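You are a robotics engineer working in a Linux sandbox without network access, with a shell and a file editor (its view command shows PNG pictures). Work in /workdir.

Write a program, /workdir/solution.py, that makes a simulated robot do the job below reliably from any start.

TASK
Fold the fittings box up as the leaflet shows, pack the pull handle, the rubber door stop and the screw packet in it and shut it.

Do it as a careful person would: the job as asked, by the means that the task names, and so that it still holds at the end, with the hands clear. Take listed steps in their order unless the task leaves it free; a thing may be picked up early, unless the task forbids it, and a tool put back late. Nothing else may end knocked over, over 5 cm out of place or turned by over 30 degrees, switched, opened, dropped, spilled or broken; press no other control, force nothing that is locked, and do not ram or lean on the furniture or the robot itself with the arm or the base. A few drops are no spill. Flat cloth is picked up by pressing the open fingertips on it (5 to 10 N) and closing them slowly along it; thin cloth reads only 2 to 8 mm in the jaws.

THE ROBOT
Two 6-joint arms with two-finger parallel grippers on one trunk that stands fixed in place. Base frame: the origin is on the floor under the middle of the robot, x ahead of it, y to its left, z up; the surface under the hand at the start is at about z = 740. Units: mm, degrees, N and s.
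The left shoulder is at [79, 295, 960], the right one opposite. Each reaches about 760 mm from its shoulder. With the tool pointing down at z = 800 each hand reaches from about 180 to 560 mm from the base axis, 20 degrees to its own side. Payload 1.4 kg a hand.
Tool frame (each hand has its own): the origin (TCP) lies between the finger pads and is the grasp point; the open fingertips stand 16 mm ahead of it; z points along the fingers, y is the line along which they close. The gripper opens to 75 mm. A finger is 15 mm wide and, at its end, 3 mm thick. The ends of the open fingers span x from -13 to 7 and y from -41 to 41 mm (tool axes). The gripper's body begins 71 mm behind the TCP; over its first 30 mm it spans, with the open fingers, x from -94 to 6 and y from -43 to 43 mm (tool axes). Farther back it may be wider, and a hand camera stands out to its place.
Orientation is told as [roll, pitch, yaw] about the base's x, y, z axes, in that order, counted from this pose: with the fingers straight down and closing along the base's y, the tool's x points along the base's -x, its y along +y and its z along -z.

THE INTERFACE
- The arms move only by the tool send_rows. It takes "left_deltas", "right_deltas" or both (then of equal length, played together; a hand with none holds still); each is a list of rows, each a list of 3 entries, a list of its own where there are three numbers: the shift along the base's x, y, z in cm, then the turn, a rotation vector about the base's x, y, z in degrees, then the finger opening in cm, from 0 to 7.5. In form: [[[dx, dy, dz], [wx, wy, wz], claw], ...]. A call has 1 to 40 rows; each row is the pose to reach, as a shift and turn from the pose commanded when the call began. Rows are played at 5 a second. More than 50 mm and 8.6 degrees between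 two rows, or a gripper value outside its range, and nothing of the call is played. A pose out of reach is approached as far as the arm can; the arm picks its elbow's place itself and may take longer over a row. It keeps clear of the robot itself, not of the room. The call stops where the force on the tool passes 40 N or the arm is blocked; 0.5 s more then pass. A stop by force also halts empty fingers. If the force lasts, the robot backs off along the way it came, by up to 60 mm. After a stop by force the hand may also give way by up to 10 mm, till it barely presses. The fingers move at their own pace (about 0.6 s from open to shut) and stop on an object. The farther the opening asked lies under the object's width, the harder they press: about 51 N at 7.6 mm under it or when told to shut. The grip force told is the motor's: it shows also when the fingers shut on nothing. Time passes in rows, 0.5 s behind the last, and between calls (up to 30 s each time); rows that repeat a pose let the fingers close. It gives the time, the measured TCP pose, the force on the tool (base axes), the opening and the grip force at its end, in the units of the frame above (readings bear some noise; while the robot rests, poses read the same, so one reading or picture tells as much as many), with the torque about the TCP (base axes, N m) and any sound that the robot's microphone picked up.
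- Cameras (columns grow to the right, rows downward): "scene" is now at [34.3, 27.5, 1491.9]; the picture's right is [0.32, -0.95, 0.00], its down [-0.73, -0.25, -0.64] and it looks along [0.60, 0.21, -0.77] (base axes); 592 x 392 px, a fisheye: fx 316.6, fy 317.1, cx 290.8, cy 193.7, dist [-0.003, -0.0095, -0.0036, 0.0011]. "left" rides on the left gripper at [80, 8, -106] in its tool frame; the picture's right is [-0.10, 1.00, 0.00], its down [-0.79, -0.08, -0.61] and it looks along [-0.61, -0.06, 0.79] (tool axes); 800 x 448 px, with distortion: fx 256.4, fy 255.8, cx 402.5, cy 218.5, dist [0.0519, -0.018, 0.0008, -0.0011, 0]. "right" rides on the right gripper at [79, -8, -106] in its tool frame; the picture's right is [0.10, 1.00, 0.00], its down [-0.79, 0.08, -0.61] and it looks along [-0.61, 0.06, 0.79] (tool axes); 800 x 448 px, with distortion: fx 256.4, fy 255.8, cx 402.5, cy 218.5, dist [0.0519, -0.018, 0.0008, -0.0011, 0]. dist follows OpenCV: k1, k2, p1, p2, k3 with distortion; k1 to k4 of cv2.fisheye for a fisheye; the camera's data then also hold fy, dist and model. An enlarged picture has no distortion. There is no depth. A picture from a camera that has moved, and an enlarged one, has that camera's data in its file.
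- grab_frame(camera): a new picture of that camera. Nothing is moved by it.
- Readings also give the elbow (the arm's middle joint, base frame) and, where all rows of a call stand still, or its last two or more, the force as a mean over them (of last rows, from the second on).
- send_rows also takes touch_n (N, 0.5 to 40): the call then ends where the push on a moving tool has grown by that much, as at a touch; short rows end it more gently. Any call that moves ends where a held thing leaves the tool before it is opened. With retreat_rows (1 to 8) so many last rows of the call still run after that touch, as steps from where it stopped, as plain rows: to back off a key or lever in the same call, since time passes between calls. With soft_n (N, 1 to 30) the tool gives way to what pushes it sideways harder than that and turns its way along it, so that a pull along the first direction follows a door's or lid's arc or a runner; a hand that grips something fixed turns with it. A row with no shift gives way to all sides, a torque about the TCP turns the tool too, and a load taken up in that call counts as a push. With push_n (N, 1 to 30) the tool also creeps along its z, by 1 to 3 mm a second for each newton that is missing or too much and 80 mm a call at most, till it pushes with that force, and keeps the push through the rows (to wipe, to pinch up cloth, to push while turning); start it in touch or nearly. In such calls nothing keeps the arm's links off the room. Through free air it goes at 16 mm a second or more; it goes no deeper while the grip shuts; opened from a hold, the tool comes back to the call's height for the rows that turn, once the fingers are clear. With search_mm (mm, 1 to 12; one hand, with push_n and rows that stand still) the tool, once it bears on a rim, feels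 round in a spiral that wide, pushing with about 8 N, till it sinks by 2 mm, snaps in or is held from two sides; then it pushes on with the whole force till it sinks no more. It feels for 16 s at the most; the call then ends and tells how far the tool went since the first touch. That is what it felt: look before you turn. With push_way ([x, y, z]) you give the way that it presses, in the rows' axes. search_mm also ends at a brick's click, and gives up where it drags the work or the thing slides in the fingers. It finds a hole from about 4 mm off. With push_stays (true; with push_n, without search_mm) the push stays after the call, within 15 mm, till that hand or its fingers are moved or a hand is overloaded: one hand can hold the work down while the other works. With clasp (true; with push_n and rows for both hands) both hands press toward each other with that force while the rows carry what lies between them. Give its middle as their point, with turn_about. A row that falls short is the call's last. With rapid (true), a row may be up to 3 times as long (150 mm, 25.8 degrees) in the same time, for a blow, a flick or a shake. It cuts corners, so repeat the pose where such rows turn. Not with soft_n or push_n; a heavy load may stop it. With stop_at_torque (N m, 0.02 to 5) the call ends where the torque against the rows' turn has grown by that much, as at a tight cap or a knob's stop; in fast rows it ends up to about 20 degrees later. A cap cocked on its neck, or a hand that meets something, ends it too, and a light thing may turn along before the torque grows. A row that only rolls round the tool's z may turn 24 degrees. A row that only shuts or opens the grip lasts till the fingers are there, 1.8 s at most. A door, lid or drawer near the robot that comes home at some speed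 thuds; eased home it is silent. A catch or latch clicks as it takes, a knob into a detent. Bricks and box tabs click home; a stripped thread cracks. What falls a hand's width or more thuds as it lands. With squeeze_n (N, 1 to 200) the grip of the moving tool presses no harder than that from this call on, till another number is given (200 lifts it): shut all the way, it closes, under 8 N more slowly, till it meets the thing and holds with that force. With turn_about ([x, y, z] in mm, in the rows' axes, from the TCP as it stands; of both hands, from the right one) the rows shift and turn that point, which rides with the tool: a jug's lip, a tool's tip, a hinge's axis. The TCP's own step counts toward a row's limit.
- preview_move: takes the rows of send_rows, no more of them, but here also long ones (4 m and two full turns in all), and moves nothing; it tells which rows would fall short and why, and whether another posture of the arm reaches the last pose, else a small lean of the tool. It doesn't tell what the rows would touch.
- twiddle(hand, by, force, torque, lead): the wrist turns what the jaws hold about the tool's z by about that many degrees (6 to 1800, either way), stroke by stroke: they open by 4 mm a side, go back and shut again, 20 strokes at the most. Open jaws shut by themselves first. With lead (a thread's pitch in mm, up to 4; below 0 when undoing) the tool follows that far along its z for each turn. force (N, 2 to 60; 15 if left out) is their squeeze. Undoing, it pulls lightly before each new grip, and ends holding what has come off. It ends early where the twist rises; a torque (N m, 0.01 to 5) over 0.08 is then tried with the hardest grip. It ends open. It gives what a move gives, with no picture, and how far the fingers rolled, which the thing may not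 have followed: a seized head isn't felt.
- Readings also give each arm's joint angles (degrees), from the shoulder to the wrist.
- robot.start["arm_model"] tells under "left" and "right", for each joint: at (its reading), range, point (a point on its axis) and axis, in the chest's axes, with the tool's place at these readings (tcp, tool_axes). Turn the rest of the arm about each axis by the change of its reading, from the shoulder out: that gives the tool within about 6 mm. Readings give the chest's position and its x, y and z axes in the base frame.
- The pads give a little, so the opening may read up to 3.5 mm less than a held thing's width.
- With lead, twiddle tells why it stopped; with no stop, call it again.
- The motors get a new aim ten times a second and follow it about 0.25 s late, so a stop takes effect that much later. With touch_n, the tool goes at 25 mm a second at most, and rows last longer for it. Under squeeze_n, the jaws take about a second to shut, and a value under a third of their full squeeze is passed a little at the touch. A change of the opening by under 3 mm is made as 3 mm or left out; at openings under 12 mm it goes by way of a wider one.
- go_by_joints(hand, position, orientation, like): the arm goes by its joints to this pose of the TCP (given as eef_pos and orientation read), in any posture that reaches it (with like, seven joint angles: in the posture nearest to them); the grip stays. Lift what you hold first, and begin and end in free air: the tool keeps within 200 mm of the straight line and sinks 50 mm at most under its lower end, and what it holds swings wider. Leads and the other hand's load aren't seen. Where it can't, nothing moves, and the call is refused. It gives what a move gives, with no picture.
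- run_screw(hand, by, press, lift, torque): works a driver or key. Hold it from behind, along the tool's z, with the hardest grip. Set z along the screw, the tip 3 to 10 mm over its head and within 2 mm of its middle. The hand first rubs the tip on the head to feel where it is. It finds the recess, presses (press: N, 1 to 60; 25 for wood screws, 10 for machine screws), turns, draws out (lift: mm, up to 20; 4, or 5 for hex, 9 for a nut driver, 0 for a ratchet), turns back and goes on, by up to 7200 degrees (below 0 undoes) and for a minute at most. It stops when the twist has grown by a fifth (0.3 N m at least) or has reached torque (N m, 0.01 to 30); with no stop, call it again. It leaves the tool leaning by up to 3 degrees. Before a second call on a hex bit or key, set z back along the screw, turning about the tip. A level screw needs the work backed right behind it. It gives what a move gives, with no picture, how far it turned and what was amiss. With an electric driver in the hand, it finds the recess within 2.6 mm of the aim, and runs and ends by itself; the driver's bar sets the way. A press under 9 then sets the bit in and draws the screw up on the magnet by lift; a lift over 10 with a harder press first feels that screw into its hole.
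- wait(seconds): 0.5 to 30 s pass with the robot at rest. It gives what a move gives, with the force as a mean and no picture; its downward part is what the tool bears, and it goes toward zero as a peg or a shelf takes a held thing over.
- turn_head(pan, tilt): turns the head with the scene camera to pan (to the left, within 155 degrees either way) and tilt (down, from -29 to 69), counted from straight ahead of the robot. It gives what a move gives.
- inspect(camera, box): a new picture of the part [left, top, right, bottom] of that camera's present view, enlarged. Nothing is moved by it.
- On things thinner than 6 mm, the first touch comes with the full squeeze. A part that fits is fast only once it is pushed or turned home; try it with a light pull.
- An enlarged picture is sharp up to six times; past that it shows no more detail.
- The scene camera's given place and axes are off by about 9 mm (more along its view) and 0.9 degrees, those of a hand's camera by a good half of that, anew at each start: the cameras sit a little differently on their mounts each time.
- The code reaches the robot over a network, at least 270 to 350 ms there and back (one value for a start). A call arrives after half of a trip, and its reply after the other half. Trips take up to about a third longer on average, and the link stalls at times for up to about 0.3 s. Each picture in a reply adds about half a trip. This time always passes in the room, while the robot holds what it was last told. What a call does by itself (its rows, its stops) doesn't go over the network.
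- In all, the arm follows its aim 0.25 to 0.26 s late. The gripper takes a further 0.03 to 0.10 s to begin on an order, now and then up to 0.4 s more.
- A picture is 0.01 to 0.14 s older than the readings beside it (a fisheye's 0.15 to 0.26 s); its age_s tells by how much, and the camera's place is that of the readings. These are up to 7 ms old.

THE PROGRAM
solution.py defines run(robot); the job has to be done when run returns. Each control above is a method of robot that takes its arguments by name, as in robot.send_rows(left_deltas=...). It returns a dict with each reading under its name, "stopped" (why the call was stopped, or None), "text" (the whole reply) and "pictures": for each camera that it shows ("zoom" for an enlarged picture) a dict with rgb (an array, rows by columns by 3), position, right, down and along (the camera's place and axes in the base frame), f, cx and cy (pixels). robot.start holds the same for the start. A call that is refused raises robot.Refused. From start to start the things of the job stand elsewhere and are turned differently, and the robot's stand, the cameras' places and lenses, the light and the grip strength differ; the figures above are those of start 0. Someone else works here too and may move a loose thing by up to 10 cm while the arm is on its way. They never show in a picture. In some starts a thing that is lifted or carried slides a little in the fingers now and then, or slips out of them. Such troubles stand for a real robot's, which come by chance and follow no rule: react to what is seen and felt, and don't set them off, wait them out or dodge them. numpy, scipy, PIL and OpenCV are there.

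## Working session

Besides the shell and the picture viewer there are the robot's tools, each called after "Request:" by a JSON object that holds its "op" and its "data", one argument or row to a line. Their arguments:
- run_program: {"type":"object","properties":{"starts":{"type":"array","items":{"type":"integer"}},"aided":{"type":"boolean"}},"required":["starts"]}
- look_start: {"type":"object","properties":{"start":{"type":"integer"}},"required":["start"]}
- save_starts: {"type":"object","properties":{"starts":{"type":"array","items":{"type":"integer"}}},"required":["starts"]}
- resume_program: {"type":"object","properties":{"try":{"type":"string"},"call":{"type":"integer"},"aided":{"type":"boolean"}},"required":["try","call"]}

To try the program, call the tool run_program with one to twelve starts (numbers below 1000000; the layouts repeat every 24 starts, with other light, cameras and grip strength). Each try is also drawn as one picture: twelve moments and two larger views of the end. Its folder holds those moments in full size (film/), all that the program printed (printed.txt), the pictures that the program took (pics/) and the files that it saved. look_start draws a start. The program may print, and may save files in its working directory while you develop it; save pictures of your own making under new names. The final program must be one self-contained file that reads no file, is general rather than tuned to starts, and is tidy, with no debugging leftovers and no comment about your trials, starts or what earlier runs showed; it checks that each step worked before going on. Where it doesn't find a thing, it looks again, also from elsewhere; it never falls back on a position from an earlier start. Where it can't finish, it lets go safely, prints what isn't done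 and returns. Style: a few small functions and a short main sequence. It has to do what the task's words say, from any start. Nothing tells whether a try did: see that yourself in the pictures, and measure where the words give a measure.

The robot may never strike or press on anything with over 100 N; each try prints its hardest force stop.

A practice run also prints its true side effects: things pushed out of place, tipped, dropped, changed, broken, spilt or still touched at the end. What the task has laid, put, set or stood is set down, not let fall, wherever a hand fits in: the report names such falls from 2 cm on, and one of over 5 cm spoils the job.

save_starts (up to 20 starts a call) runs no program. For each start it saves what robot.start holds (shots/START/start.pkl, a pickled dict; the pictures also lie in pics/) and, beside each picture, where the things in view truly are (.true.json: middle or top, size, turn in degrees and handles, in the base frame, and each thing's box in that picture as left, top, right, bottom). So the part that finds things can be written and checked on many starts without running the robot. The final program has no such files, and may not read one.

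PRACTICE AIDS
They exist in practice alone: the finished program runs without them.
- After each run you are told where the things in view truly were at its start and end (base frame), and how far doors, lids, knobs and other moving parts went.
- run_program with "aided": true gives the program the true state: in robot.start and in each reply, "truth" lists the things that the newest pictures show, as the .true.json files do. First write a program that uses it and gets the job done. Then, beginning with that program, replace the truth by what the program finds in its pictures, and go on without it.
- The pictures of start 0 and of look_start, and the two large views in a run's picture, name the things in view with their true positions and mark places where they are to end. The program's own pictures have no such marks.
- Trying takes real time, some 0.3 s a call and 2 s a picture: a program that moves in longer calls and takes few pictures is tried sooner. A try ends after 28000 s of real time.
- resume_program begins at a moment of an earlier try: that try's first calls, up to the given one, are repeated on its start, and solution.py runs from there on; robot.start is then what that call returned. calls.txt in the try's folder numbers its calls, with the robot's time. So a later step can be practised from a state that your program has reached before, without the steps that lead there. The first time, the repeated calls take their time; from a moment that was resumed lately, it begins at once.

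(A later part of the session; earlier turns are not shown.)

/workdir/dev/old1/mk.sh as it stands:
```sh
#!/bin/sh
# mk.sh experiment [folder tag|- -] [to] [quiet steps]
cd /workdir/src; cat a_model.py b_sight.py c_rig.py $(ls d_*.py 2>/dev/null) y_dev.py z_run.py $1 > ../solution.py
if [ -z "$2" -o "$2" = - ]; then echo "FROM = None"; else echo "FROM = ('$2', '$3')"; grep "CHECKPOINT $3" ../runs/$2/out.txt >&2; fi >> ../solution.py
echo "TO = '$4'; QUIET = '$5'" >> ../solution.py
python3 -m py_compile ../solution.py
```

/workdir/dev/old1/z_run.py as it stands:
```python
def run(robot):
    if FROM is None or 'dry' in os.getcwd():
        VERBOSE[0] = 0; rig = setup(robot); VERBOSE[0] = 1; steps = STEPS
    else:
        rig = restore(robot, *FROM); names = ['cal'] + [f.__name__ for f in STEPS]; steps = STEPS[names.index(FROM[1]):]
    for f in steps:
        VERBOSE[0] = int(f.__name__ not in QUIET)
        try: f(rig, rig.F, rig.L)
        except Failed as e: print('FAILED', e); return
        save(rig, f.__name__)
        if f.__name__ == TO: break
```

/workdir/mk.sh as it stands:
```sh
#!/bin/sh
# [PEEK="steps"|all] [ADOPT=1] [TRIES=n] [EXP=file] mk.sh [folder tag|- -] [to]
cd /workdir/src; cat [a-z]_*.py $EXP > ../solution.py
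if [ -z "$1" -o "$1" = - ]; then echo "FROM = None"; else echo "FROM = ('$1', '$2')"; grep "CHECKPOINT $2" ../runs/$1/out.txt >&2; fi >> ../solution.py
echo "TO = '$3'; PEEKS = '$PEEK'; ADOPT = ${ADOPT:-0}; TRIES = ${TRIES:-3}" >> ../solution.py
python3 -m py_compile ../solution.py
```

```bash
cd /workdir/src && cat e_things.py g_shut.py x_main.py
```

```text
# ---------------------------------------------------------------- the things to be packed

Grip = namedtuple("Grip", "cost hand point frame pitch width name spare")
PACKING_PITCH = 12
SEEN = 0.5
BLANK_ROOM = whole((105, -185), (155, -135), (155, 135), (142, 250), (88, 314))
WORK_ROOM = whole((55, -230), (55, -190), (105, -190), (135, -140), (600, -140), (600, 315), (45, 315), (45, 350))


class Table:
    """A plan of the table: how far each spot is from what lies or stands there, and from the room the box needs."""

    def __init__(self, rig):
        belief, self.step = rig.belief, 4
        rgb, self.places = belief.plan(rig.shoot("scene"), (420, 0), 640, self.step, 0)
        on_the_way = [(self.places.reshape(-1, 3) - (x, y, 0)) @ turn(yaw * Z) * (1, belief.mirror, 1)
                      for x, y, yaw in np.linspace(belief.get("place"), work_place(belief), 8)]
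        covered = [within(BLANK_ROOM, points) for points in on_the_way] + [within(WORK_ROOM, on_the_way[-1])]
        covered = np.reshape(covered, (-1, *rgb.shape[:2]))
        off_box = self.step * distance_from(covered[0])
        self.free = bare_table(rgb, (off_box > 15) & (off_box < 50) & (self.places[..., 0] > 230)) | (off_box < 25)
        self.apart = self.step * distance_from(covered.any(0))

    def read(self, field, points):
        return sample(field, (np.asarray(points)[:, :2] - self.places[0, 0, :2])[:, ::-1] / self.step)

    def room(self, name, place):
        """How far each spot is from anything but this thing."""
        own = np.linalg.norm(self.places[..., :2] - place[:2], axis=2) < THINGS[name].size[0] / 2 + 28
        return self.step * distance_from(~(self.free | own))

    def trust(self, name, place):
        """1 if table or box lies round most of a thing that is seen at this place, down to a half if none does."""
        ring = rings((1, 0)) * (*np.add(THINGS[name].size, 56) / 2, 0) @ turn(place[2] * Z).T + place
        return min(1, 0.5 + 0.8 * self.read(self.free.astype(float), ring).mean())

    def in_the_way(self, name, place):
        length, width = THINGS[name].size
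        ends = place + np.outer((-0.5, 0, 0.5), turn(place[2] * Z) @ X * (length - width))
        return self.read(self.apart, ends).min() < width / 2 + 6

    def spare_spot(self, name, place, hand):
        """A free spot beside the box's room, where this hand takes the thing easily."""
        length, width = THINGS[name].size
        apart = cv2.erode(self.apart, np.ones(((length - width) // self.step + 1, 1))) - width / 2
        reach = np.linalg.norm((self.places - shoulder(hand))[..., :2], axis=2)
        cost = (5 * np.maximum(0, 18 - apart) + 5 * np.maximum(0, abs(reach - 365) - 125)
                + 5 * np.maximum(0, abs(self.places[..., 1] - 290 * SIDE[hand]) - 130)
                + 0.1 * np.linalg.norm(self.places[..., :2] - (400, 280 * SIDE[hand]), axis=2)
                - np.interp(self.room(name, place) - length / 2, (-60, 10, 80), (-300, 0, 40)))
        return self.places.reshape(-1, 3)[cost.argmin()]


def find_things(rig, table, missed):
    """Where the things lie, and at which heading; the hands' cameras look for what the head does not see."""
    found = {name: (0,) for name in THINGS}
    for camera, side in (("scene", 1), ("scene", -1), *SIDE.items()):
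        if camera == "scene":
            shot = rig.shoot(camera, (490, 270 * side), 340)
        elif min(found.values())[0] < SEEN:
            rig.move({camera: [within_reach(rig, camera, np.array([420, 250 * side, TABLE + 250]), gap=75)]}, hold=1)
            shot = rig.shoot(camera)
            hands_aside(rig)
        else:
            break
        spots = np.array(list(product(range(230, 800, 100), side * np.arange(50, 560, 100), [TABLE])))
        for name in THINGS:
            for score, *place in rig.belief.search_thing(shot, name, spots):
                misses = sum(np.hypot(*(miss - place)[:2]) < 25 for miss in missed)
                found[name] = max(found[name], (score * table.trust(name, place) * 0.9**misses, *place))
    if min(found.values())[0] < SEEN:
        raise Failed(f"the {min(found, key=found.get)} was not found")
    return {name: np.array(best[1:]) for name, best in found.items()}


def plan_grip(table, name, place):
    """The most nearly upright and square grip that the arm reaches, with the hand clear of other things."""
    hand, room, grips = "left" if place[1] > 0 else "right", table.room(name, place), []
    spare = table.spare_spot(name, place, hand)
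    for (across, width), side, skew, pitch, roll in product(THINGS[name].grips.items(), (0, 180), (0, -10, 10, -20, 20),
                                                            (PACKING_PITCH, 0, 20, 28, 36, 43, 50), (0, -10, 10, -20, 20, -28, 28)):
        head, slant = place[2] + across + side + skew, abs(np.sin(np.radians(roll)))
        if width * slant > 8 or width + abs(skew) / 2 > 65:
            continue
        ahead = -turn(head * Z) @ X
        frame = turn(roll * ahead) @ attitude(head, pitch * ahead)
        point = np.array([*place[:2], TABLE + 2 + (width / 2 + 15) * slant])
        point += 6 * frame[:, 2] * (1, 1, 0) - ahead * max(0, pitch - 40)
        q = joint_angles(hand, point - frame @ TIP, frame)
        beyond = np.maximum(0, [24 - q[2], abs(q[3]) - 82, abs(q[4]) - 82, abs(q[5]) - 105, abs(head % 360 - 180) - 130])
        beyond = beyond.sum() + abs(allowed(hand, q) - q).sum()
        crowding = np.maximum(0, 60 - table.read(room, point + [[-90, 0, -90], [90, 0, -125]] @ frame.T)).max()
        cost = abs(pitch - PACKING_PITCH) + 2 * abs(roll) + 1.5 * abs(skew) + width / 2 + abs(q[5]) / 20
        grips.append(Grip(cost + 30 * beyond + crowding / 4, hand, point, frame, pitch, width + abs(skew) / 2, name, spare))
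    return min(grips, key=lambda grip: grip.cost)


def holds(rig, hand):
    return rig.gap(hand) > 5


def pick_up(rig, table, name, place):
    """Takes a thing, if the hand's camera still sees it there from close by; gives the grip, or None."""
    grip = plan_grip(table, name, place)
    hand, ahead = grip.hand, grip.frame[:, 2]
    hover = within_reach(rig, hand, grip.point - 55 * ahead + 25 * Z, grip.frame, 75)
    rig.move({hand: [above_shoulder(rig, hand), hover]}, hold=1)
    score, shift = rig.belief.check_thing(rig.shoot(hand), name, place)
    if score < SEEN:
        return None
    near, down = (rig.base_key(grip.point + shift - back * ahead, grip.frame, min(75, grip.width + 30)) for back in (35, 0))
    rig.move({hand: [near, down]}, 18, hold=1)
    rig.move({hand: [key(gap=0)]}, hold=7, squeeze_n=15)
    rig.move({hand: [key(hover[AT], hover[HEAD], hover[LEAN])]}, 20)
    return grip if holds(rig, hand) else None


def set_down(rig, grip, height, point, frame):
    """Carries a thing at this height to over a point, lowers it there and lets go."""
    hand, start = grip.hand, rig.belief.to_base(rig.where(grip.hand))
    lifted, over = (within_reach(rig, hand, np.array([*at[:2], TABLE + height]), pose)
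                    for at, pose in ((start, grip.frame), (point, frame)))
    near = within_reach(rig, hand, point + 55 * Z, frame)
    rig.move({hand: [lifted, over, near]}, 30)
    if holds(rig, hand):
        rig.move({hand: [within_reach(rig, hand, point, frame)]}, 16, hold=2)
        rig.move({hand: [key(gap=min(75, rig.gap(hand) + 16))]}, hold=2)
    rig.move({hand: [near, over, lifted] if height > 150 else [near, over]}, 30)


def move_aside(rig, grip):
    set_down(rig, grip, 85, grip.spare + Z, attitude(180, (grip.pitch, 0)))


def packed(rig, name, place):
    """If a thing lies in the box, clear of where the flap and the wings come down."""
    length, width = THINGS[name].size
    ends = rig.belief.to_box(place + np.outer((-0.5, 0.5), turn(place[2] * Z) @ X * (length - width)))
    return rig.angle("front") > 80 and (abs(ends[:, :2] - (0, 10)) + width / 2 < (86, 64)).all()


def picked_up(rig, wanted):
    """Picks up the wanted things that are not in the box, one after the other, till a new look shows none."""
    missed = []
    for _ in range(9):
        hands_aside(rig)
        look(rig)
        table = Table(rig)
        things = [(name, place) for name, place in find_things(rig, table, missed).items()
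                  if not packed(rig, name, place) and wanted(table, name, place)]
        if not things:
            return
        grip = pick_up(rig, table, *things[0])
        if grip:
            yield grip
        else:
            missed.append(things[0][1])
    raise Failed(f"the {things[0][0]} could not be brought to its place")


def clear_table(rig):
    """Moves things that lie in the box's room, or far off, to within easy reach beside it."""
    for grip in picked_up(rig, lambda table, *thing: table.in_the_way(*thing) or plan_grip(table, *thing).pitch > 20):
        move_aside(rig, grip)


def place_box(rig):
    for _ in range(5):
        if (abs(rig.belief.get("place") - work_place(rig.belief)) < (12, 16, 4)).all():
            return
        slide_box(rig)
    raise Failed("the box could not be drawn into reach")


def pack(rig):
    """Lays the things in the box; the hand on the lid's side carries them over the standing lid."""
    for grip in picked_up(rig, lambda *_: True):
        if grip.pitch > 20:
            move_aside(rig, grip)
        else:
            frame = turn(rig.belief.get("place")[2] * Z) @ attitude(180, ((grip.pitch + 3 * PACKING_PITCH) / 4, 0))
            point = rig.belief.to_base((*THINGS[grip.name].place, CARD + 1))
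            set_down(rig, grip, 225 if grip.hand == rig.hands()[1] else 95, point, frame)


# ---------------------------------------------------------------- shutting

SHUT = [{"back": 90, "lid": lid, "flap": 180 - lid} for lid in range(76, 97, 2)]
OPEN = [{"back": back, "lid": lid, "flap": 60} for back in range(20, 91, 5) for lid in range(10, 81, 5)]


def cupped(back, lid, down=0, ahead=0):
    """One finger on the lid at these folds, and the other where it will prop the back wall."""
    at, frame = on_panel("lid", [-10, 186, -2], {"back": back, "lid": lid})
    lean = np.degrees(np.arccos(np.clip((79 - at[1]) / 72, 0.6, 1)))
    return key(at, 180, (0, -lean), 72, outer_pad(180, -Y, 72), down * frame[:, 2] - ahead * Y)


def on_flap(lid, flap, push):
    at, frame = on_panel("flap", [-10, 298, -3], {"back": 90, "lid": lid, "flap": flap})
    return key(at, 180, (0, 45), 0, 0, push * frame[:, 2])


def bring_lid_over(rig):
    front, back = rig.hands()
    rig.move({front: [key((0, -75, 115), 92, (0, 48), 60, 0), key((0, -75, 63))],
              back: [key((-10, 345, 150), 180, (0, -30), 72, outer_pad(180, -Y, 72)), key((-10, 300, 70), lean=(0, -53))]})
    rig.move({front: [key((0, -75, 53)), key(force=-14 * Z)]}, 12)
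    stages = (25, 20), (40, 25, 0.5), (55, 28, 1), (70, 32, 1), (85, 38, 1), (90, 48, 1), (90, 57, 0.5, 1)
    rig.move({back: [cupped(*stage) for stage in stages]}, 18)
    peek(rig, front)


def tuck_flap(rig):
    """Bends the flap in with a fingertip while the other hand lowers the lid; tells if it went into the box."""
    front, back = rig.hands()
    rig.move({front: [key((0, -78, 57)), key((0, -125, 65)), key((-10, -125, 135), 180, (0, 45), 0), on_flap(48, 55, 0)]}, 25)
    for lid, flap, push in ((60, 55, 0), (63, 70, 1), (66, 85, 2), (68, 102, 3), (74, 102, 3), (77, 100, 3)):
        rig.move({front: [on_flap(lid, flap, push)], back: [cupped(90, lid, 0, 1 + push)]}, 12)
        peek(rig, front)
    rig.move({back: [cupped(90, 82, 3, 3)]}, 12, hold=1)
    peek(rig, front)
    tucked = rig.where(front)[1] > -70 and rig.where(back)[2] < 64
    rig.move({front: [key((-10, -90, 64))], back: [cupped(90, 84, 4, 1)]}, 12)
    return tucked


def shut(rig):
    front, back = rig.hands()
    bring_lid_over(rig)
    if tuck_flap(rig):
        rig.move({back: [cupped(90, 91, 9, 1)]}, 12, hold=2)
        peek(rig, front)
    rig.move({back: [cupped(90, 70), cupped(80, 40), cupped(45, 25), cupped(25, 20), key((-10, 300, 70))]}, 25)
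    for hand in SIDE:
        make_way(rig, hand)
    look(rig, SHUT + OPEN)
    if rig.angle("lid") < 86:
        raise Failed("the lid is not shut")


# ---------------------------------------------------------------- the job

STEPS = [clear_table, place_box, fold_sides, fold_back_ears, fold_front_ears, fold_front, fold_wings, fold_flap,
         raise_back, pack, shut]


def let_go(rig):
    for hand in SIDE:
        if rig.where(hand)[2] < 80:
            make_way(rig, hand)


def attempt(rig, step, tries=3):
    for left in reversed(range(tries)):
        try:
            return step(rig)
        except Failed:
            if not left:
                raise
        finally:
            let_go(rig)


def run(robot):
    rig = Rig(robot)
    try:
        for step in [calibrate] + STEPS:
            attempt(rig, step)
    except (Failed, robot.Refused) as trouble:
        print(f"Not done from '{step.__name__}' on: {trouble}")
    hands_aside(rig)
```

```bash
cd /workdir/src && cat f_fold.py y_dev.py z_run.py
```

```text
# ---------------------------------------------------------------- folding

def on_panel(name, flat, angles):
    """Where a point of the flat blank lies at these folds, and its panel's axes."""
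    frame, shift = fold(angles)[name]
    return frame @ flat + shift, frame


def hold(rig, hand, at, lean, press=22):
    """Pins the card to the table with shut fingers."""
    at = np.array([*at, CARD])
    rig.move({hand: [key(at + 80 * Z, 180, (0, lean), 0, 0), key(at + 10 * Z)]})
    rig.move({hand: [key(at), key(force=-press * Z)]}, 12)


def outer_pad(head, way, gap):
    return np.sign(attitude(head, (0, 0))[:, 1] @ way) * gap / 2


def rolled(head, lean, way, angle):
    """The heading and lean of a hand that has turned with a panel by this angle."""
    return head_and_lean(turn(np.cross(way, Z) * angle) @ attitude(head, lean))


def start_fold(rig, hand, edge, way, depth, head, lean, roll=47):
    """Catches a flat panel's edge with one finger, pins the card behind its crease with the other and rolls it up."""
    at, gap, press = np.array([*edge, CARD]) - (depth + 7) * way, depth + 15, -23 * Z - 4 * way
    pad = -outer_pad(head, way, gap)
    for tilt in (-2, -1, -3, -2, 0):
        rig.move({hand: [key(at + 70 * Z, *rolled(head, lean, way, tilt), gap, pad), key(at + 10 * Z)]})
        rig.move({hand: [key(at), key(force=press), key(gap=0, force=press)]}, 10, hold=3, squeeze_n=19)
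        rig.move({hand: [key(at + 4 * way, *rolled(head, lean, way, angle), pad=pad * depth / gap, force=press + (Z + 0.4 * way) * angle / 5)
                         for angle in np.linspace(0, roll, 5)]}, 28, hold=1)
        caught = rig.gap(hand) > depth - 14
        rig.move({hand: [key(at + 4 * way + 3 * Z), key(gap=gap, pad=pad), key(at + 45 * Z, head, lean)]})
        if caught:
            return
    raise Failed("a panel's edge could not be lifted")


def bend(rig, hand, name, edge, poses, force, head, lean, wedge=2):
    """Takes a panel's raised edge with the inside of the outer finger and carries it through these folds."""
    way, path = PANELS[name][2], []
    for share, angles in zip(np.linspace(0, 1, len(poses)), poses):
        at, frame = on_panel(name, [*edge, 0], angles)
        tilt = -wedge * max(0, 1 - 2.5 * share)
        pose, finger = rolled(head, lean, way, tilt), turn(np.cross(way, Z) * tilt) @ Z
        at = at - 2 * frame @ way - 10 * (finger if frame[:, 2] @ finger > 0 else frame @ way)
        path.append(key([*at[:2], max(at[2], 2)], *pose, force=frame[:, 2] * force * (0.25 + 0.75 * share)))
    at = path[0][AT] + (11 + wedge / 5) * way
    rig.move({hand: [key(at + 35 * Z, path[0][HEAD], path[0][LEAN], 70, outer_pad(head, way, 70)), key(at)]})
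    rig.move({hand: path}, 14, hold=1)
    rig.insist(hand, unit(path[-1][FORCE]), 2 * force)
    peek(rig, hand)
    back = [key(waypoint[AT] + 2 * Z) for waypoint in path[-2:len(path) * 2 // 5 - 1:-1]]
    rig.move({hand: back + [key(back[-1][AT] + 10 * way), key(back[-1][AT] + 10 * way + 55 * Z)]}, 14)


def sweep(name, first, last, count=10):
    return [{name: angle} for angle in np.linspace(first, last, count)]


def any_fold(name):
    return sweep(name, -60, 140, 101) if name.endswith(" ear") else sweep(name, 0, 140, 71)


def between(names, *stages):
    steps = [np.linspace(a, b, 4)[:3] for a, b in zip(stages, stages[1:])] + [stages[-1:]]
    return [dict(zip(names, angles)) for angles in np.concatenate(steps)]


def fold_panel(rig, hand, name, edge, head, lean, peak, force, least):
    """Folds a flat panel so far over that it stays at the least angle or more when it has sprung back."""
    _, crease, way, _ = PANELS[name]
    for _ in range(3):
        if rig.angle(name) >= least:
            return
        if rig.angle(name) < 16:
            start_fold(rig, hand, edge, way, np.subtract(edge, crease) @ way[:2], head, lean)
        bend(rig, hand, name, edge, sweep(name, max(22, rig.angle(name) - 20), peak), force, head, lean)
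        make_way(rig, hand)
        look(rig, any_fold(name))
    if rig.angle(name) < least:
        raise Failed(f"the {name} does not stay up")


def fold_sides(rig):
    front, back = rig.hands()
    hold(rig, back, (-15, 55), -38)
    for name, u, lean in (("far side", 150.5, 20), ("near side", -150.5, 5)):
        fold_panel(rig, front, name, (u, -50), 270, (0, lean), peak=148, force=7, least=68)


def swing_ear(rig, hand, name):
    """Swings a standing ear in with the outer finger, tip first so that its side wall stays upright."""
    parent, crease, way, _ = PANELS[name]
    (u, v), path = np.sign(crease), []
    for angle in np.linspace(min(rig.angle(name), -5) - 35, 105, 7):
        at, frame = on_panel(name, np.array([u * 110, crease[1], -5]) + 50 * way, {parent: 90, name: angle})
        path.append(key(at, 180 - 90 * v, (14 * frame[0, 2], -36 * v), force=0.7 * frame[:, 2]))
    at, head = path[0][AT], path[0][HEAD]
    rig.move({hand: [key(at + 75 * Z, head, path[0][LEAN], 72, outer_pad(head, u * X, 72)), key(at)]})
    rig.move({hand: path}, 16, hold=1)
    peek(rig, hand)
    rig.move({hand: [key(path[4][AT]), key(path[3][AT] + 12 * way + 10 * Z), key(path[3][AT] + 12 * way + 65 * Z)]}, 25)


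def pinch_ear(rig, hand, name, width):
    """Straddles a side wall, which doubles its ear back, and squeezes the two together."""
    u, v = np.sign(PANELS[name][1])
    away, over = np.array([u * 99, v * 128, 24]), np.array([u * 99, v * 52, 24])
    rig.move({hand: [key(away + 55 * Z, 180 - 90 * v, (0, -25 * v), 60, 0), key(away)]})
    rig.move({hand: [key(over)]}, 16)
    rig.move({hand: [key(over - u * (width / 2 - 4) * X, gap=width)]}, hold=3, squeeze_n=200)
    peek(rig, hand)
    rig.move({hand: [key(over, gap=50), key(over + 28 * v * Y), key(over + 28 * v * Y + 55 * Z)]}, 25)


def fold_ears(rig, hand, end, least):
    for name in (f"near {end} ear", f"far {end} ear"):
        look(rig, any_fold(name))
        for width in (12, 9, 6):
            if rig.angle(name) >= least:
                break
            if rig.angle(name) < 45:
                swing_ear(rig, hand, name)
            pinch_ear(rig, hand, name, width)
            make_way(rig, hand)
            rig.belief.set_folds({name: 90})
            look(rig, any_fold(PANELS[name][0]), any_fold(name))
        if rig.angle(name) < least:
            raise Failed(f"the {name} does not stay in")


def fold_back_ears(rig):
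    front, back = rig.hands()
    hold(rig, front, (-15, -28), 30, 14)
    fold_ears(rig, back, "back", 85)


def fold_front_ears(rig):
    front, back = rig.hands()
    hold(rig, back, (-15, 55), -38, 14)
    fold_ears(rig, front, "front", 72)


FRONT = ("front", "top", "inner")
LOCKED = dict(zip(FRONT, (90, 80, 100)))
UNLOCKED = [dict(zip(FRONT, (wall, 0.6 * curl, 0.4 * curl))) for wall in range(0, 80, 4) for curl in range(0, 140, 10)]


def roll_over(rig, hand):
    """Carries the inner wall over the ears with one finger and squeezes it home against the other till it clicks."""
    now = [rig.angle(name) for name in FRONT]
    path = [on_panel("inner", [-10, -166, 0], angles)
            for angles in between(FRONT, np.subtract(now, (15, 0, 0)), (80, *now[1:]), (88, 65, 60))]
    path = [key(at, force=2 * frame[:, 2]) for at, frame in path]
    rig.move({hand: [key(path[0][AT] + 40 * Z, 180, (0, 0), 62, 31), key(path[0][AT])]})
    rig.move({hand: path}, 14)
    peek(rig, hand)
    rig.move({hand: [key((-10, -76 + k * 3.5, 36 - k), gap=62 - 7 * k, pad=0, force=-2 * Z) for k in range(1, 5)]}, 14)
    rig.move({hand: [key((-10, -62, 11), force=-2 * Z), key((-10, -71, 13))]}, 14)
    peek(rig, hand)
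    for _ in range(3):
        rig.move({hand: [key(gap=0)]}, hold=3, squeeze_n=200)
        heard = rig.reply["text"]
        rig.move({hand: [key(lean=(0, -10), force=-6 * Z)]}, 12, hold=3, squeeze_n=14)
        heard += rig.reply["text"]
        rig.move({hand: [key(gap=36), key(lean=(0, 0))]}, 12)
        if "click" in heard:
            break


def fold_front(rig):
    front, back = rig.hands()
    hold(rig, back, (-25, 48), -30)
    if rig.angle("front") < 25:
        start_fold(rig, front, (-25, -178), -Y, 50, 180, (0, 0), 38)
        poses = between(FRONT, (0, 5, 5), (45, 12, 20), (85, 25, 28), (90, 62, 62))
        bend(rig, front, "inner", (-20, -178), poses, 2, 180, (0, 0), 35)
        make_way(rig, front)
        look(rig, UNLOCKED)
    if rig.angle("front") < 25:
        raise Failed("the front wall does not stay up")
    roll_over(rig, front)
    make_way(rig, front)
    rig.belief.set_folds({name: 90 for name in CREASES if name.endswith(("side", "front ear"))})
    look(rig, [LOCKED] + UNLOCKED)
    if rig.angle("front") < 90:
        raise Failed("the front wall's tabs are not in their slots")


def fold_wings(rig):
    front, back = rig.hands()
    hold(rig, front, (-15, 136), 25)
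    for name, u in (("far wing", 138), ("near wing", -138)):
        fold_panel(rig, back, name, (u, 228), 90, (0, -20), peak=162, force=7, least=86)


def fold_flap(rig):
    """The flap is only half folded: its spring against the front wall is what keeps the lid shut."""
    front, back = rig.hands()
    hold(rig, front, (-15, -12), 32)
    fold_panel(rig, back, "flap", (-15, 310), 180, (0, 0), peak=92, force=3, least=44)


def lift_lid(rig, hand):
    """Takes the standing flap and draws the lid and the back wall up by it, so that a finger fits under them."""
    flap = rig.angle("flap")
    path = [key(on_panel("flap", [-30, 292, 1.5], {"back": a, "lid": -max(0, a - 40) / 2, "flap": flap})[0],
                *rolled(180, (10, 0), Y, min(a, 20 + a / 2) + flap - 90)) for a in np.linspace(lid_slope(rig), 64, 9)]
    rig.move({hand: [key(path[0][AT] + 50 * turn(flap * X) @ Y, path[0][HEAD], path[0][LEAN], 40, 0), path[0]]})
    rig.move({hand: [key(gap=0)]}, hold=7, squeeze_n=20)
    rig.move({hand: path}, 30, hold=1)
    peek(rig, hand)
    rig.move({hand: path[:2:-1]}, 30)
    rig.move({hand: [key(gap=40)]}, hold=1)
    rig.move({hand: [key(path[3][AT] + (0, 5, 40)), key(path[3][AT] + (0, 90, 30))]})


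def lid_slope(rig):
    _, v, z = on_panel("lid", [0, 268.5, 0], rig.belief.angles())[0]
    return np.degrees(np.arctan2(z, v - 76.5))


def on_lid(back, lid, reach, push):
    """A fingertip on the lid's outside at these folds, so far from its crease."""
    at, frame = on_panel("lid", [-10, 125.6 + reach, -3], {"back": back, "lid": lid})
    return key(at, 180, (0, -52), 0, 0, push * frame[:, 2])


def lid_folds(backs, lids):
    return [{"back": back, "lid": lid} for back in backs for lid in lids]


def raise_back(rig):
    """Reaches under the lid and pushes on it near its crease, which brings the back wall up."""
    front, back = rig.hands()
    hold(rig, front, (-15, 20), 42)
    if lid_slope(rig) < 10:
        lift_lid(rig, back)
        look(rig, lid_folds(range(0, 42, 2), (0, 5)))
    if lid_slope(rig) < 10:
        raise Failed("the lid does not stay off the table")
    rig.move({back: [key((-10, 345, 110), 180, (0, -30), 0, 0), key((-10, 310, 16), lean=(0, -52))]})
    rig.move({back: [key((-10, 238, 14)), key((-10, 212, 62)), on_lid(42, 14, 100, 0), on_lid(52, 22, 90, 0),
                     on_lid(55, 22, 35, 0)]}, 22)
    peek(rig, back)
    rig.move({back: [on_lid(70, 20, 30, 2), on_lid(92, 20, 30, 3)]}, 18, hold=1)
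    peek(rig, back)
    rig.move({back: [key((-10, 120, 60)), key((-10, 200, 40)), key((-10, 320, 40))]}, 25)
    make_way(rig, back)
    look(rig, lid_folds(range(9, 70, 3), range(0, 50, 3)))
    if lid_slope(rig) < 40:
        raise Failed("the back wall does not stay up")


# ---- development hooks
import sys, os, pickle, time, builtins, json
np.set_printoptions(suppress=True, precision=1, linewidth=220)
_out = None
def print(*a):
    global _out
    _out = _out or open('out.txt', 'w'); _out.write(' '.join(map(str, a)) + '\n'); _out.flush()
def startno(): return int(os.getcwd().split('start')[-1].split('_')[0])
class Tap:
    def __init__(s, robot, n=0): s._r = robot; s.n = n; s.start = robot.start; s.Refused = robot.Refused; s.T = {}; s.fresh = {}
    def __getattr__(s, name):
        def call(**kw):
            r = getattr(s._r, name)(**kw); s.n += 1
            if name in ('grab_frame', 'inspect') and r.get('truth'):
                s.fresh = {t['name']: t for t in r['truth']}; s.T.update(s.fresh)
            if name in ('send_rows', 'go_by_joints'):
                extra = [l for l in r['text'].split('\n') if not l.startswith(('t:', 'left_', 'right_', 'chest', 'head', 'truth', 'stops so far')) and 'joints allow' not in l]
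                if extra or r['stopped']: print('NOTE', s.n, [e[:260] for e in extra])
            return r
        return call
def true_name(n, mirror):
    n = n.replace('far', 'right' if mirror > 0 else 'left').replace('near', 'left' if mirror > 0 else 'right').replace('wing', 'lid wing')
    return 'fittings box ' + {'front': 'front wall', 'top': 'wall top', 'inner': 'inner wall', 'back': 'back wall', 'flap': 'lid flap'}.get(n, n)
def short(n): return ''.join(w[0] for w in n.split()) if ' ' in n else n
def true_place(T, mirror):
    b = T['fittings box']; yaw = (b['yaw'] + 90) % 180 - 90
    return np.array([*b['centre'][:2], yaw])
def true_angles(T, mirror): return {n: T[true_name(n, mirror)]['now'] for n in CREASES if true_name(n, mirror) in T}
_allowed = allowed; _warn = [0]
def allowed(hand, q):
    c = _allowed(hand, q); s = RIG and RIG[0]
    if s and sys._getframe(1).f_code.co_name == 'move' and abs(c - q).max() > .5 and _warn[0] != s.robot.n: _warn[0] = s.robot.n; print('CLIP', s.robot.n + 1, hand, q)
    return c
_S = np.array([[0, 0, 7, 3, 4], [0, -12, -5, -43, 19], [0, -96, 15, -72, 10], [0, -88, -54, -89, 14], [0, -11, 13, -81, 16], [0, -18, -19, -89, 8], [0, -38, -3, -127, 6], [0, 85, -2, -117, 9], [0, 32, 4, -119, 2], [1, 2, -8, -25, 39], [1, 30, -3, -4, 28], [1, -65, -11, 1, 29], [2, -2, 7, 0, 65], [2, -1, 2, -60, 33], [2, 0, 0, -130, 35]], float)
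def clearance(qs):
    C = []
    for h, sg in SIDE.items():
        q = qs[h]; p, a, R = chain(h, q); f = _S[:, 0].astype(int)
        Rs = np.array([R, turn(q[0] * Z) @ turn(sum(q[1:4]) * Y), turn(q[0] * Z) @ turn(sum(q[1:3]) * Y)])
        C.append(p[[-1, 4, 3]][f] + np.einsum('kij,kj->ki', Rs[f], _S[:, 1:4] * [1, sg, 1]))
    return (np.linalg.norm(C[0][:, None] - C[1], axis=2) - _S[:, 4][:, None] - _S[:, 4]).min()
_play = Rig.play
def play(s, rows, options):
    c = min(clearance({**s.command, **r}) for r in rows)
    if c < 25: print('CLOSE', s.robot.n + 1, round(c))
    return _play(s, rows, options)
Rig.play = play
_move = Rig.move
def move(s, ways, *a, **kw):
    r = _move(s, ways, *a, **kw)
    for h in ways:
        k = s.last[h]; F = np.array(s.reply[h + '_force']) @ s.belief.frame()[1]
        pickle.dump((s.robot.n, h, s.aim[h], s.command[h], read_joints(s.reply, h), s.ways[h], k, r), open('moves.pkl', 'ab'))
        if VERBOSE[0]: print(f"{s.robot.n} {h[0]} at={k[AT].round()} o={k[3:6].round()+0} d={(s.where(h) - k[AT]).round()+0} f={k[FORCE].round()+0} F={0-F.round()} g={s.gap(h):.0f}".replace('. ', ' ').replace('.]', ']').replace('  ', ' ').replace('  ', ' ').replace('[ ', '').replace('[', '').replace(']', ''))
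    return r
Rig.move = move; VERBOSE = [1]
_shoot = Rig.shoot
def shoot(s, name, *a, **kw):
    shot = _shoot(s, name, *a, **kw); os.makedirs('shots', exist_ok=True)
    pickle.dump({**{k: v for k, v in shot.items() if k not in ('brown', 'rgb', 'slope', 'fluting')}, 'png': cv2.imencode('.png', shot['rgb'])[1], 'T': s.robot.fresh, 'n': s.robot.n, 'x': s.belief.x.copy(), 'mirror': s.belief.mirror, 'args': a}, open(f'shots/{s.robot.n:03d}.pkl', 'wb'))
    return shot
Rig.shoot = shoot
TOLD = {}
def tell(rig, tag=''):
    T = rig.robot.fresh; m = rig.belief.mirror
    N = {short(n): a for n, a in true_angles(T, m).items()}
    if 'fittings box' in T: N.update(zip(('x', 'y', 'yaw', 'tilt'), [*true_place(T, m), T['fittings box']['tilt']]))
    N = {n: a for n, a in N.items() if abs(a - TOLD.get(n, 0)) > 1.6}; TOLD.update(N)
    print('   T', rig.robot.n, ' '.join(f'{n}={a:.0f}' for n, a in N.items()), tag)
def peek(rig, cam):
    if PEEK[0]: rig.shoot(cam); tell(rig)
PEEK = [0]
_look = look
def look(rig, *choices):
    B = rig.belief; names = [n for c in choices for n in c[0]]
    try: _look(rig, *choices)
    except Failed as e:
        print('LOOKFAIL', e)
        if not ADOPT: raise
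    pickle.dump((rig.robot.n, choices), open('looks.pkl', 'ab'))
    T = rig.robot.fresh; A = true_angles(T, B.mirror)
    tag = '| saw ' + ' '.join(f'{short(n)}={rig.angle(n):.0f}' + (f'({A[n]:.0f})' if abs(A.get(n, rig.angle(n)) - rig.angle(n)) > 3 else '') for n in names) + f' fit {SHARE[-1]:.2f}'
    tell(rig, tag + (f" err {B.get('place') - true_place(T, B.mirror)}" if 'fittings box' in T else f" at {B.get('place')}"))
    if ADOPT:
        B.set_folds({n: A[n] for n in names if n in A})
        if 'front' in names and A.get('front', 0) > 84 and A.get('top', 0) + A.get('inner', 99) > 165: B.set_folds(LOCKED)
_update = Belief.update; SHARE = []
def update(s, *a): SHARE.append(_update(s, *a)); return SHARE[-1]
Belief.update = update
_search = Belief.search_thing; _check = Belief.check_thing; RIG = []; SCORES = {}
def search_thing(s, shot, name, spots):
    r = _search(s, shot, name, spots); SCORES.setdefault(name, []).extend(r); return r
def check_thing(s, shot, name, place):
    r = _check(s, shot, name, place)
    if RIG: print('   near', name[:6], f'{r[0]:.2f}', r[1].round()); pickle.dump((RIG[0].robot.n, name, place), open('checks.pkl', 'ab'))
    return r
Belief.search_thing = search_thing; Belief.check_thing = check_thing
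_find = find_things; FOUND = {}
def find_things(rig, *a):
    SCORES.clear(); f = _find(rig, *a); T = rig.robot.T; o = []
    for n, p in f.items():
        if np.linalg.norm(p[:2] - FOUND.get(n, 0)) > 4:
            M = np.array(SCORES[n]); d = np.linalg.norm(M[:, 1:3] - p[:2], axis=1)
            o.append(f"{n[:4]} {p.round().astype(int).tolist()} {M[d < 9, 0].max():.2f}/{M[d > 70, 0].max():.2f}" + (f" e{np.linalg.norm(p[:2] - T[n]['centre'][:2]):.0f}" if n in T else ''))
        FOUND[n] = p[:2]
    print('   found', rig.robot.n, *o)
    return f
_pick = pick_up
def pick_up(rig, table, name, place):
    g = _pick(rig, table, name, place)
    print('PICK', rig.robot.n, name, g and f'cost {g.cost:.0f} pitch {g.pitch} gap {rig.gap(g.hand):.0f}'); return g
def save(rig, tag):
    d = {k: v for k, v in rig.__dict__.items() if k not in ('robot', 'reply', 'belief')}
    pickle.dump((d, rig.belief.__dict__, rig.robot.n), open(f'ck_{tag}.pkl', 'wb')); print('CHECKPOINT', tag, rig.robot.n, f"t={rig.reply['t']:.0f}")
def restore(robot, folder, tag):
    d, b, n = pickle.load(open(f'/workdir/runs/{folder}/ck_{tag}.pkl', 'rb'))
    rig = Rig(Tap(robot, n)); rig.__dict__.update(d); rig.belief = Belief([0, 0, 0], 1); rig.belief.__dict__.update(b)
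    return rig
class Failed(Exception):
    def __init__(s, m): super().__init__(m); print('FAILED', RIG and RIG[0].robot.n, m, np.round(SHARE[-8:], 2).tolist() if 'agree' in m else '')
def run(robot):
    steps = [calibrate] + STEPS; names = [f.__name__ for f in steps]
    if FROM is None: rig = Rig(Tap(robot))
    else: rig = restore(robot, *FROM); steps = steps[names.index(FROM[1]) + 1:]
    RIG[:] = [rig]
    for f in steps:
        VERBOSE[0] = 1; PEEK[0] = PEEKS == 'all' or f.__name__ in PEEKS.split()
        try: attempt(rig, f, TRIES)
        except Failed as e: print('GAVE UP', e); break
        if f is calibrate: print('shares', np.round(SHARE, 2).tolist(), rig.belief.get('place') - true_place(rig.robot.T, 1) if rig.robot.T else '')
        save(rig, f.__name__)
        if f.__name__ == TO: return
    hands_aside(rig)
```

```bash
cd /workdir && ADOPT=1 PEEK=all TRIES=1 ./mk.sh && tail -3 solution.py && ls runs | tail -5
```

```text
    hands_aside(rig)
FROM = None
TO = ''; PEEKS = 'all'; ADOPT = 1; TRIES = 1
051_start18
052_start1
052_start18
052_start3
052_start5
```

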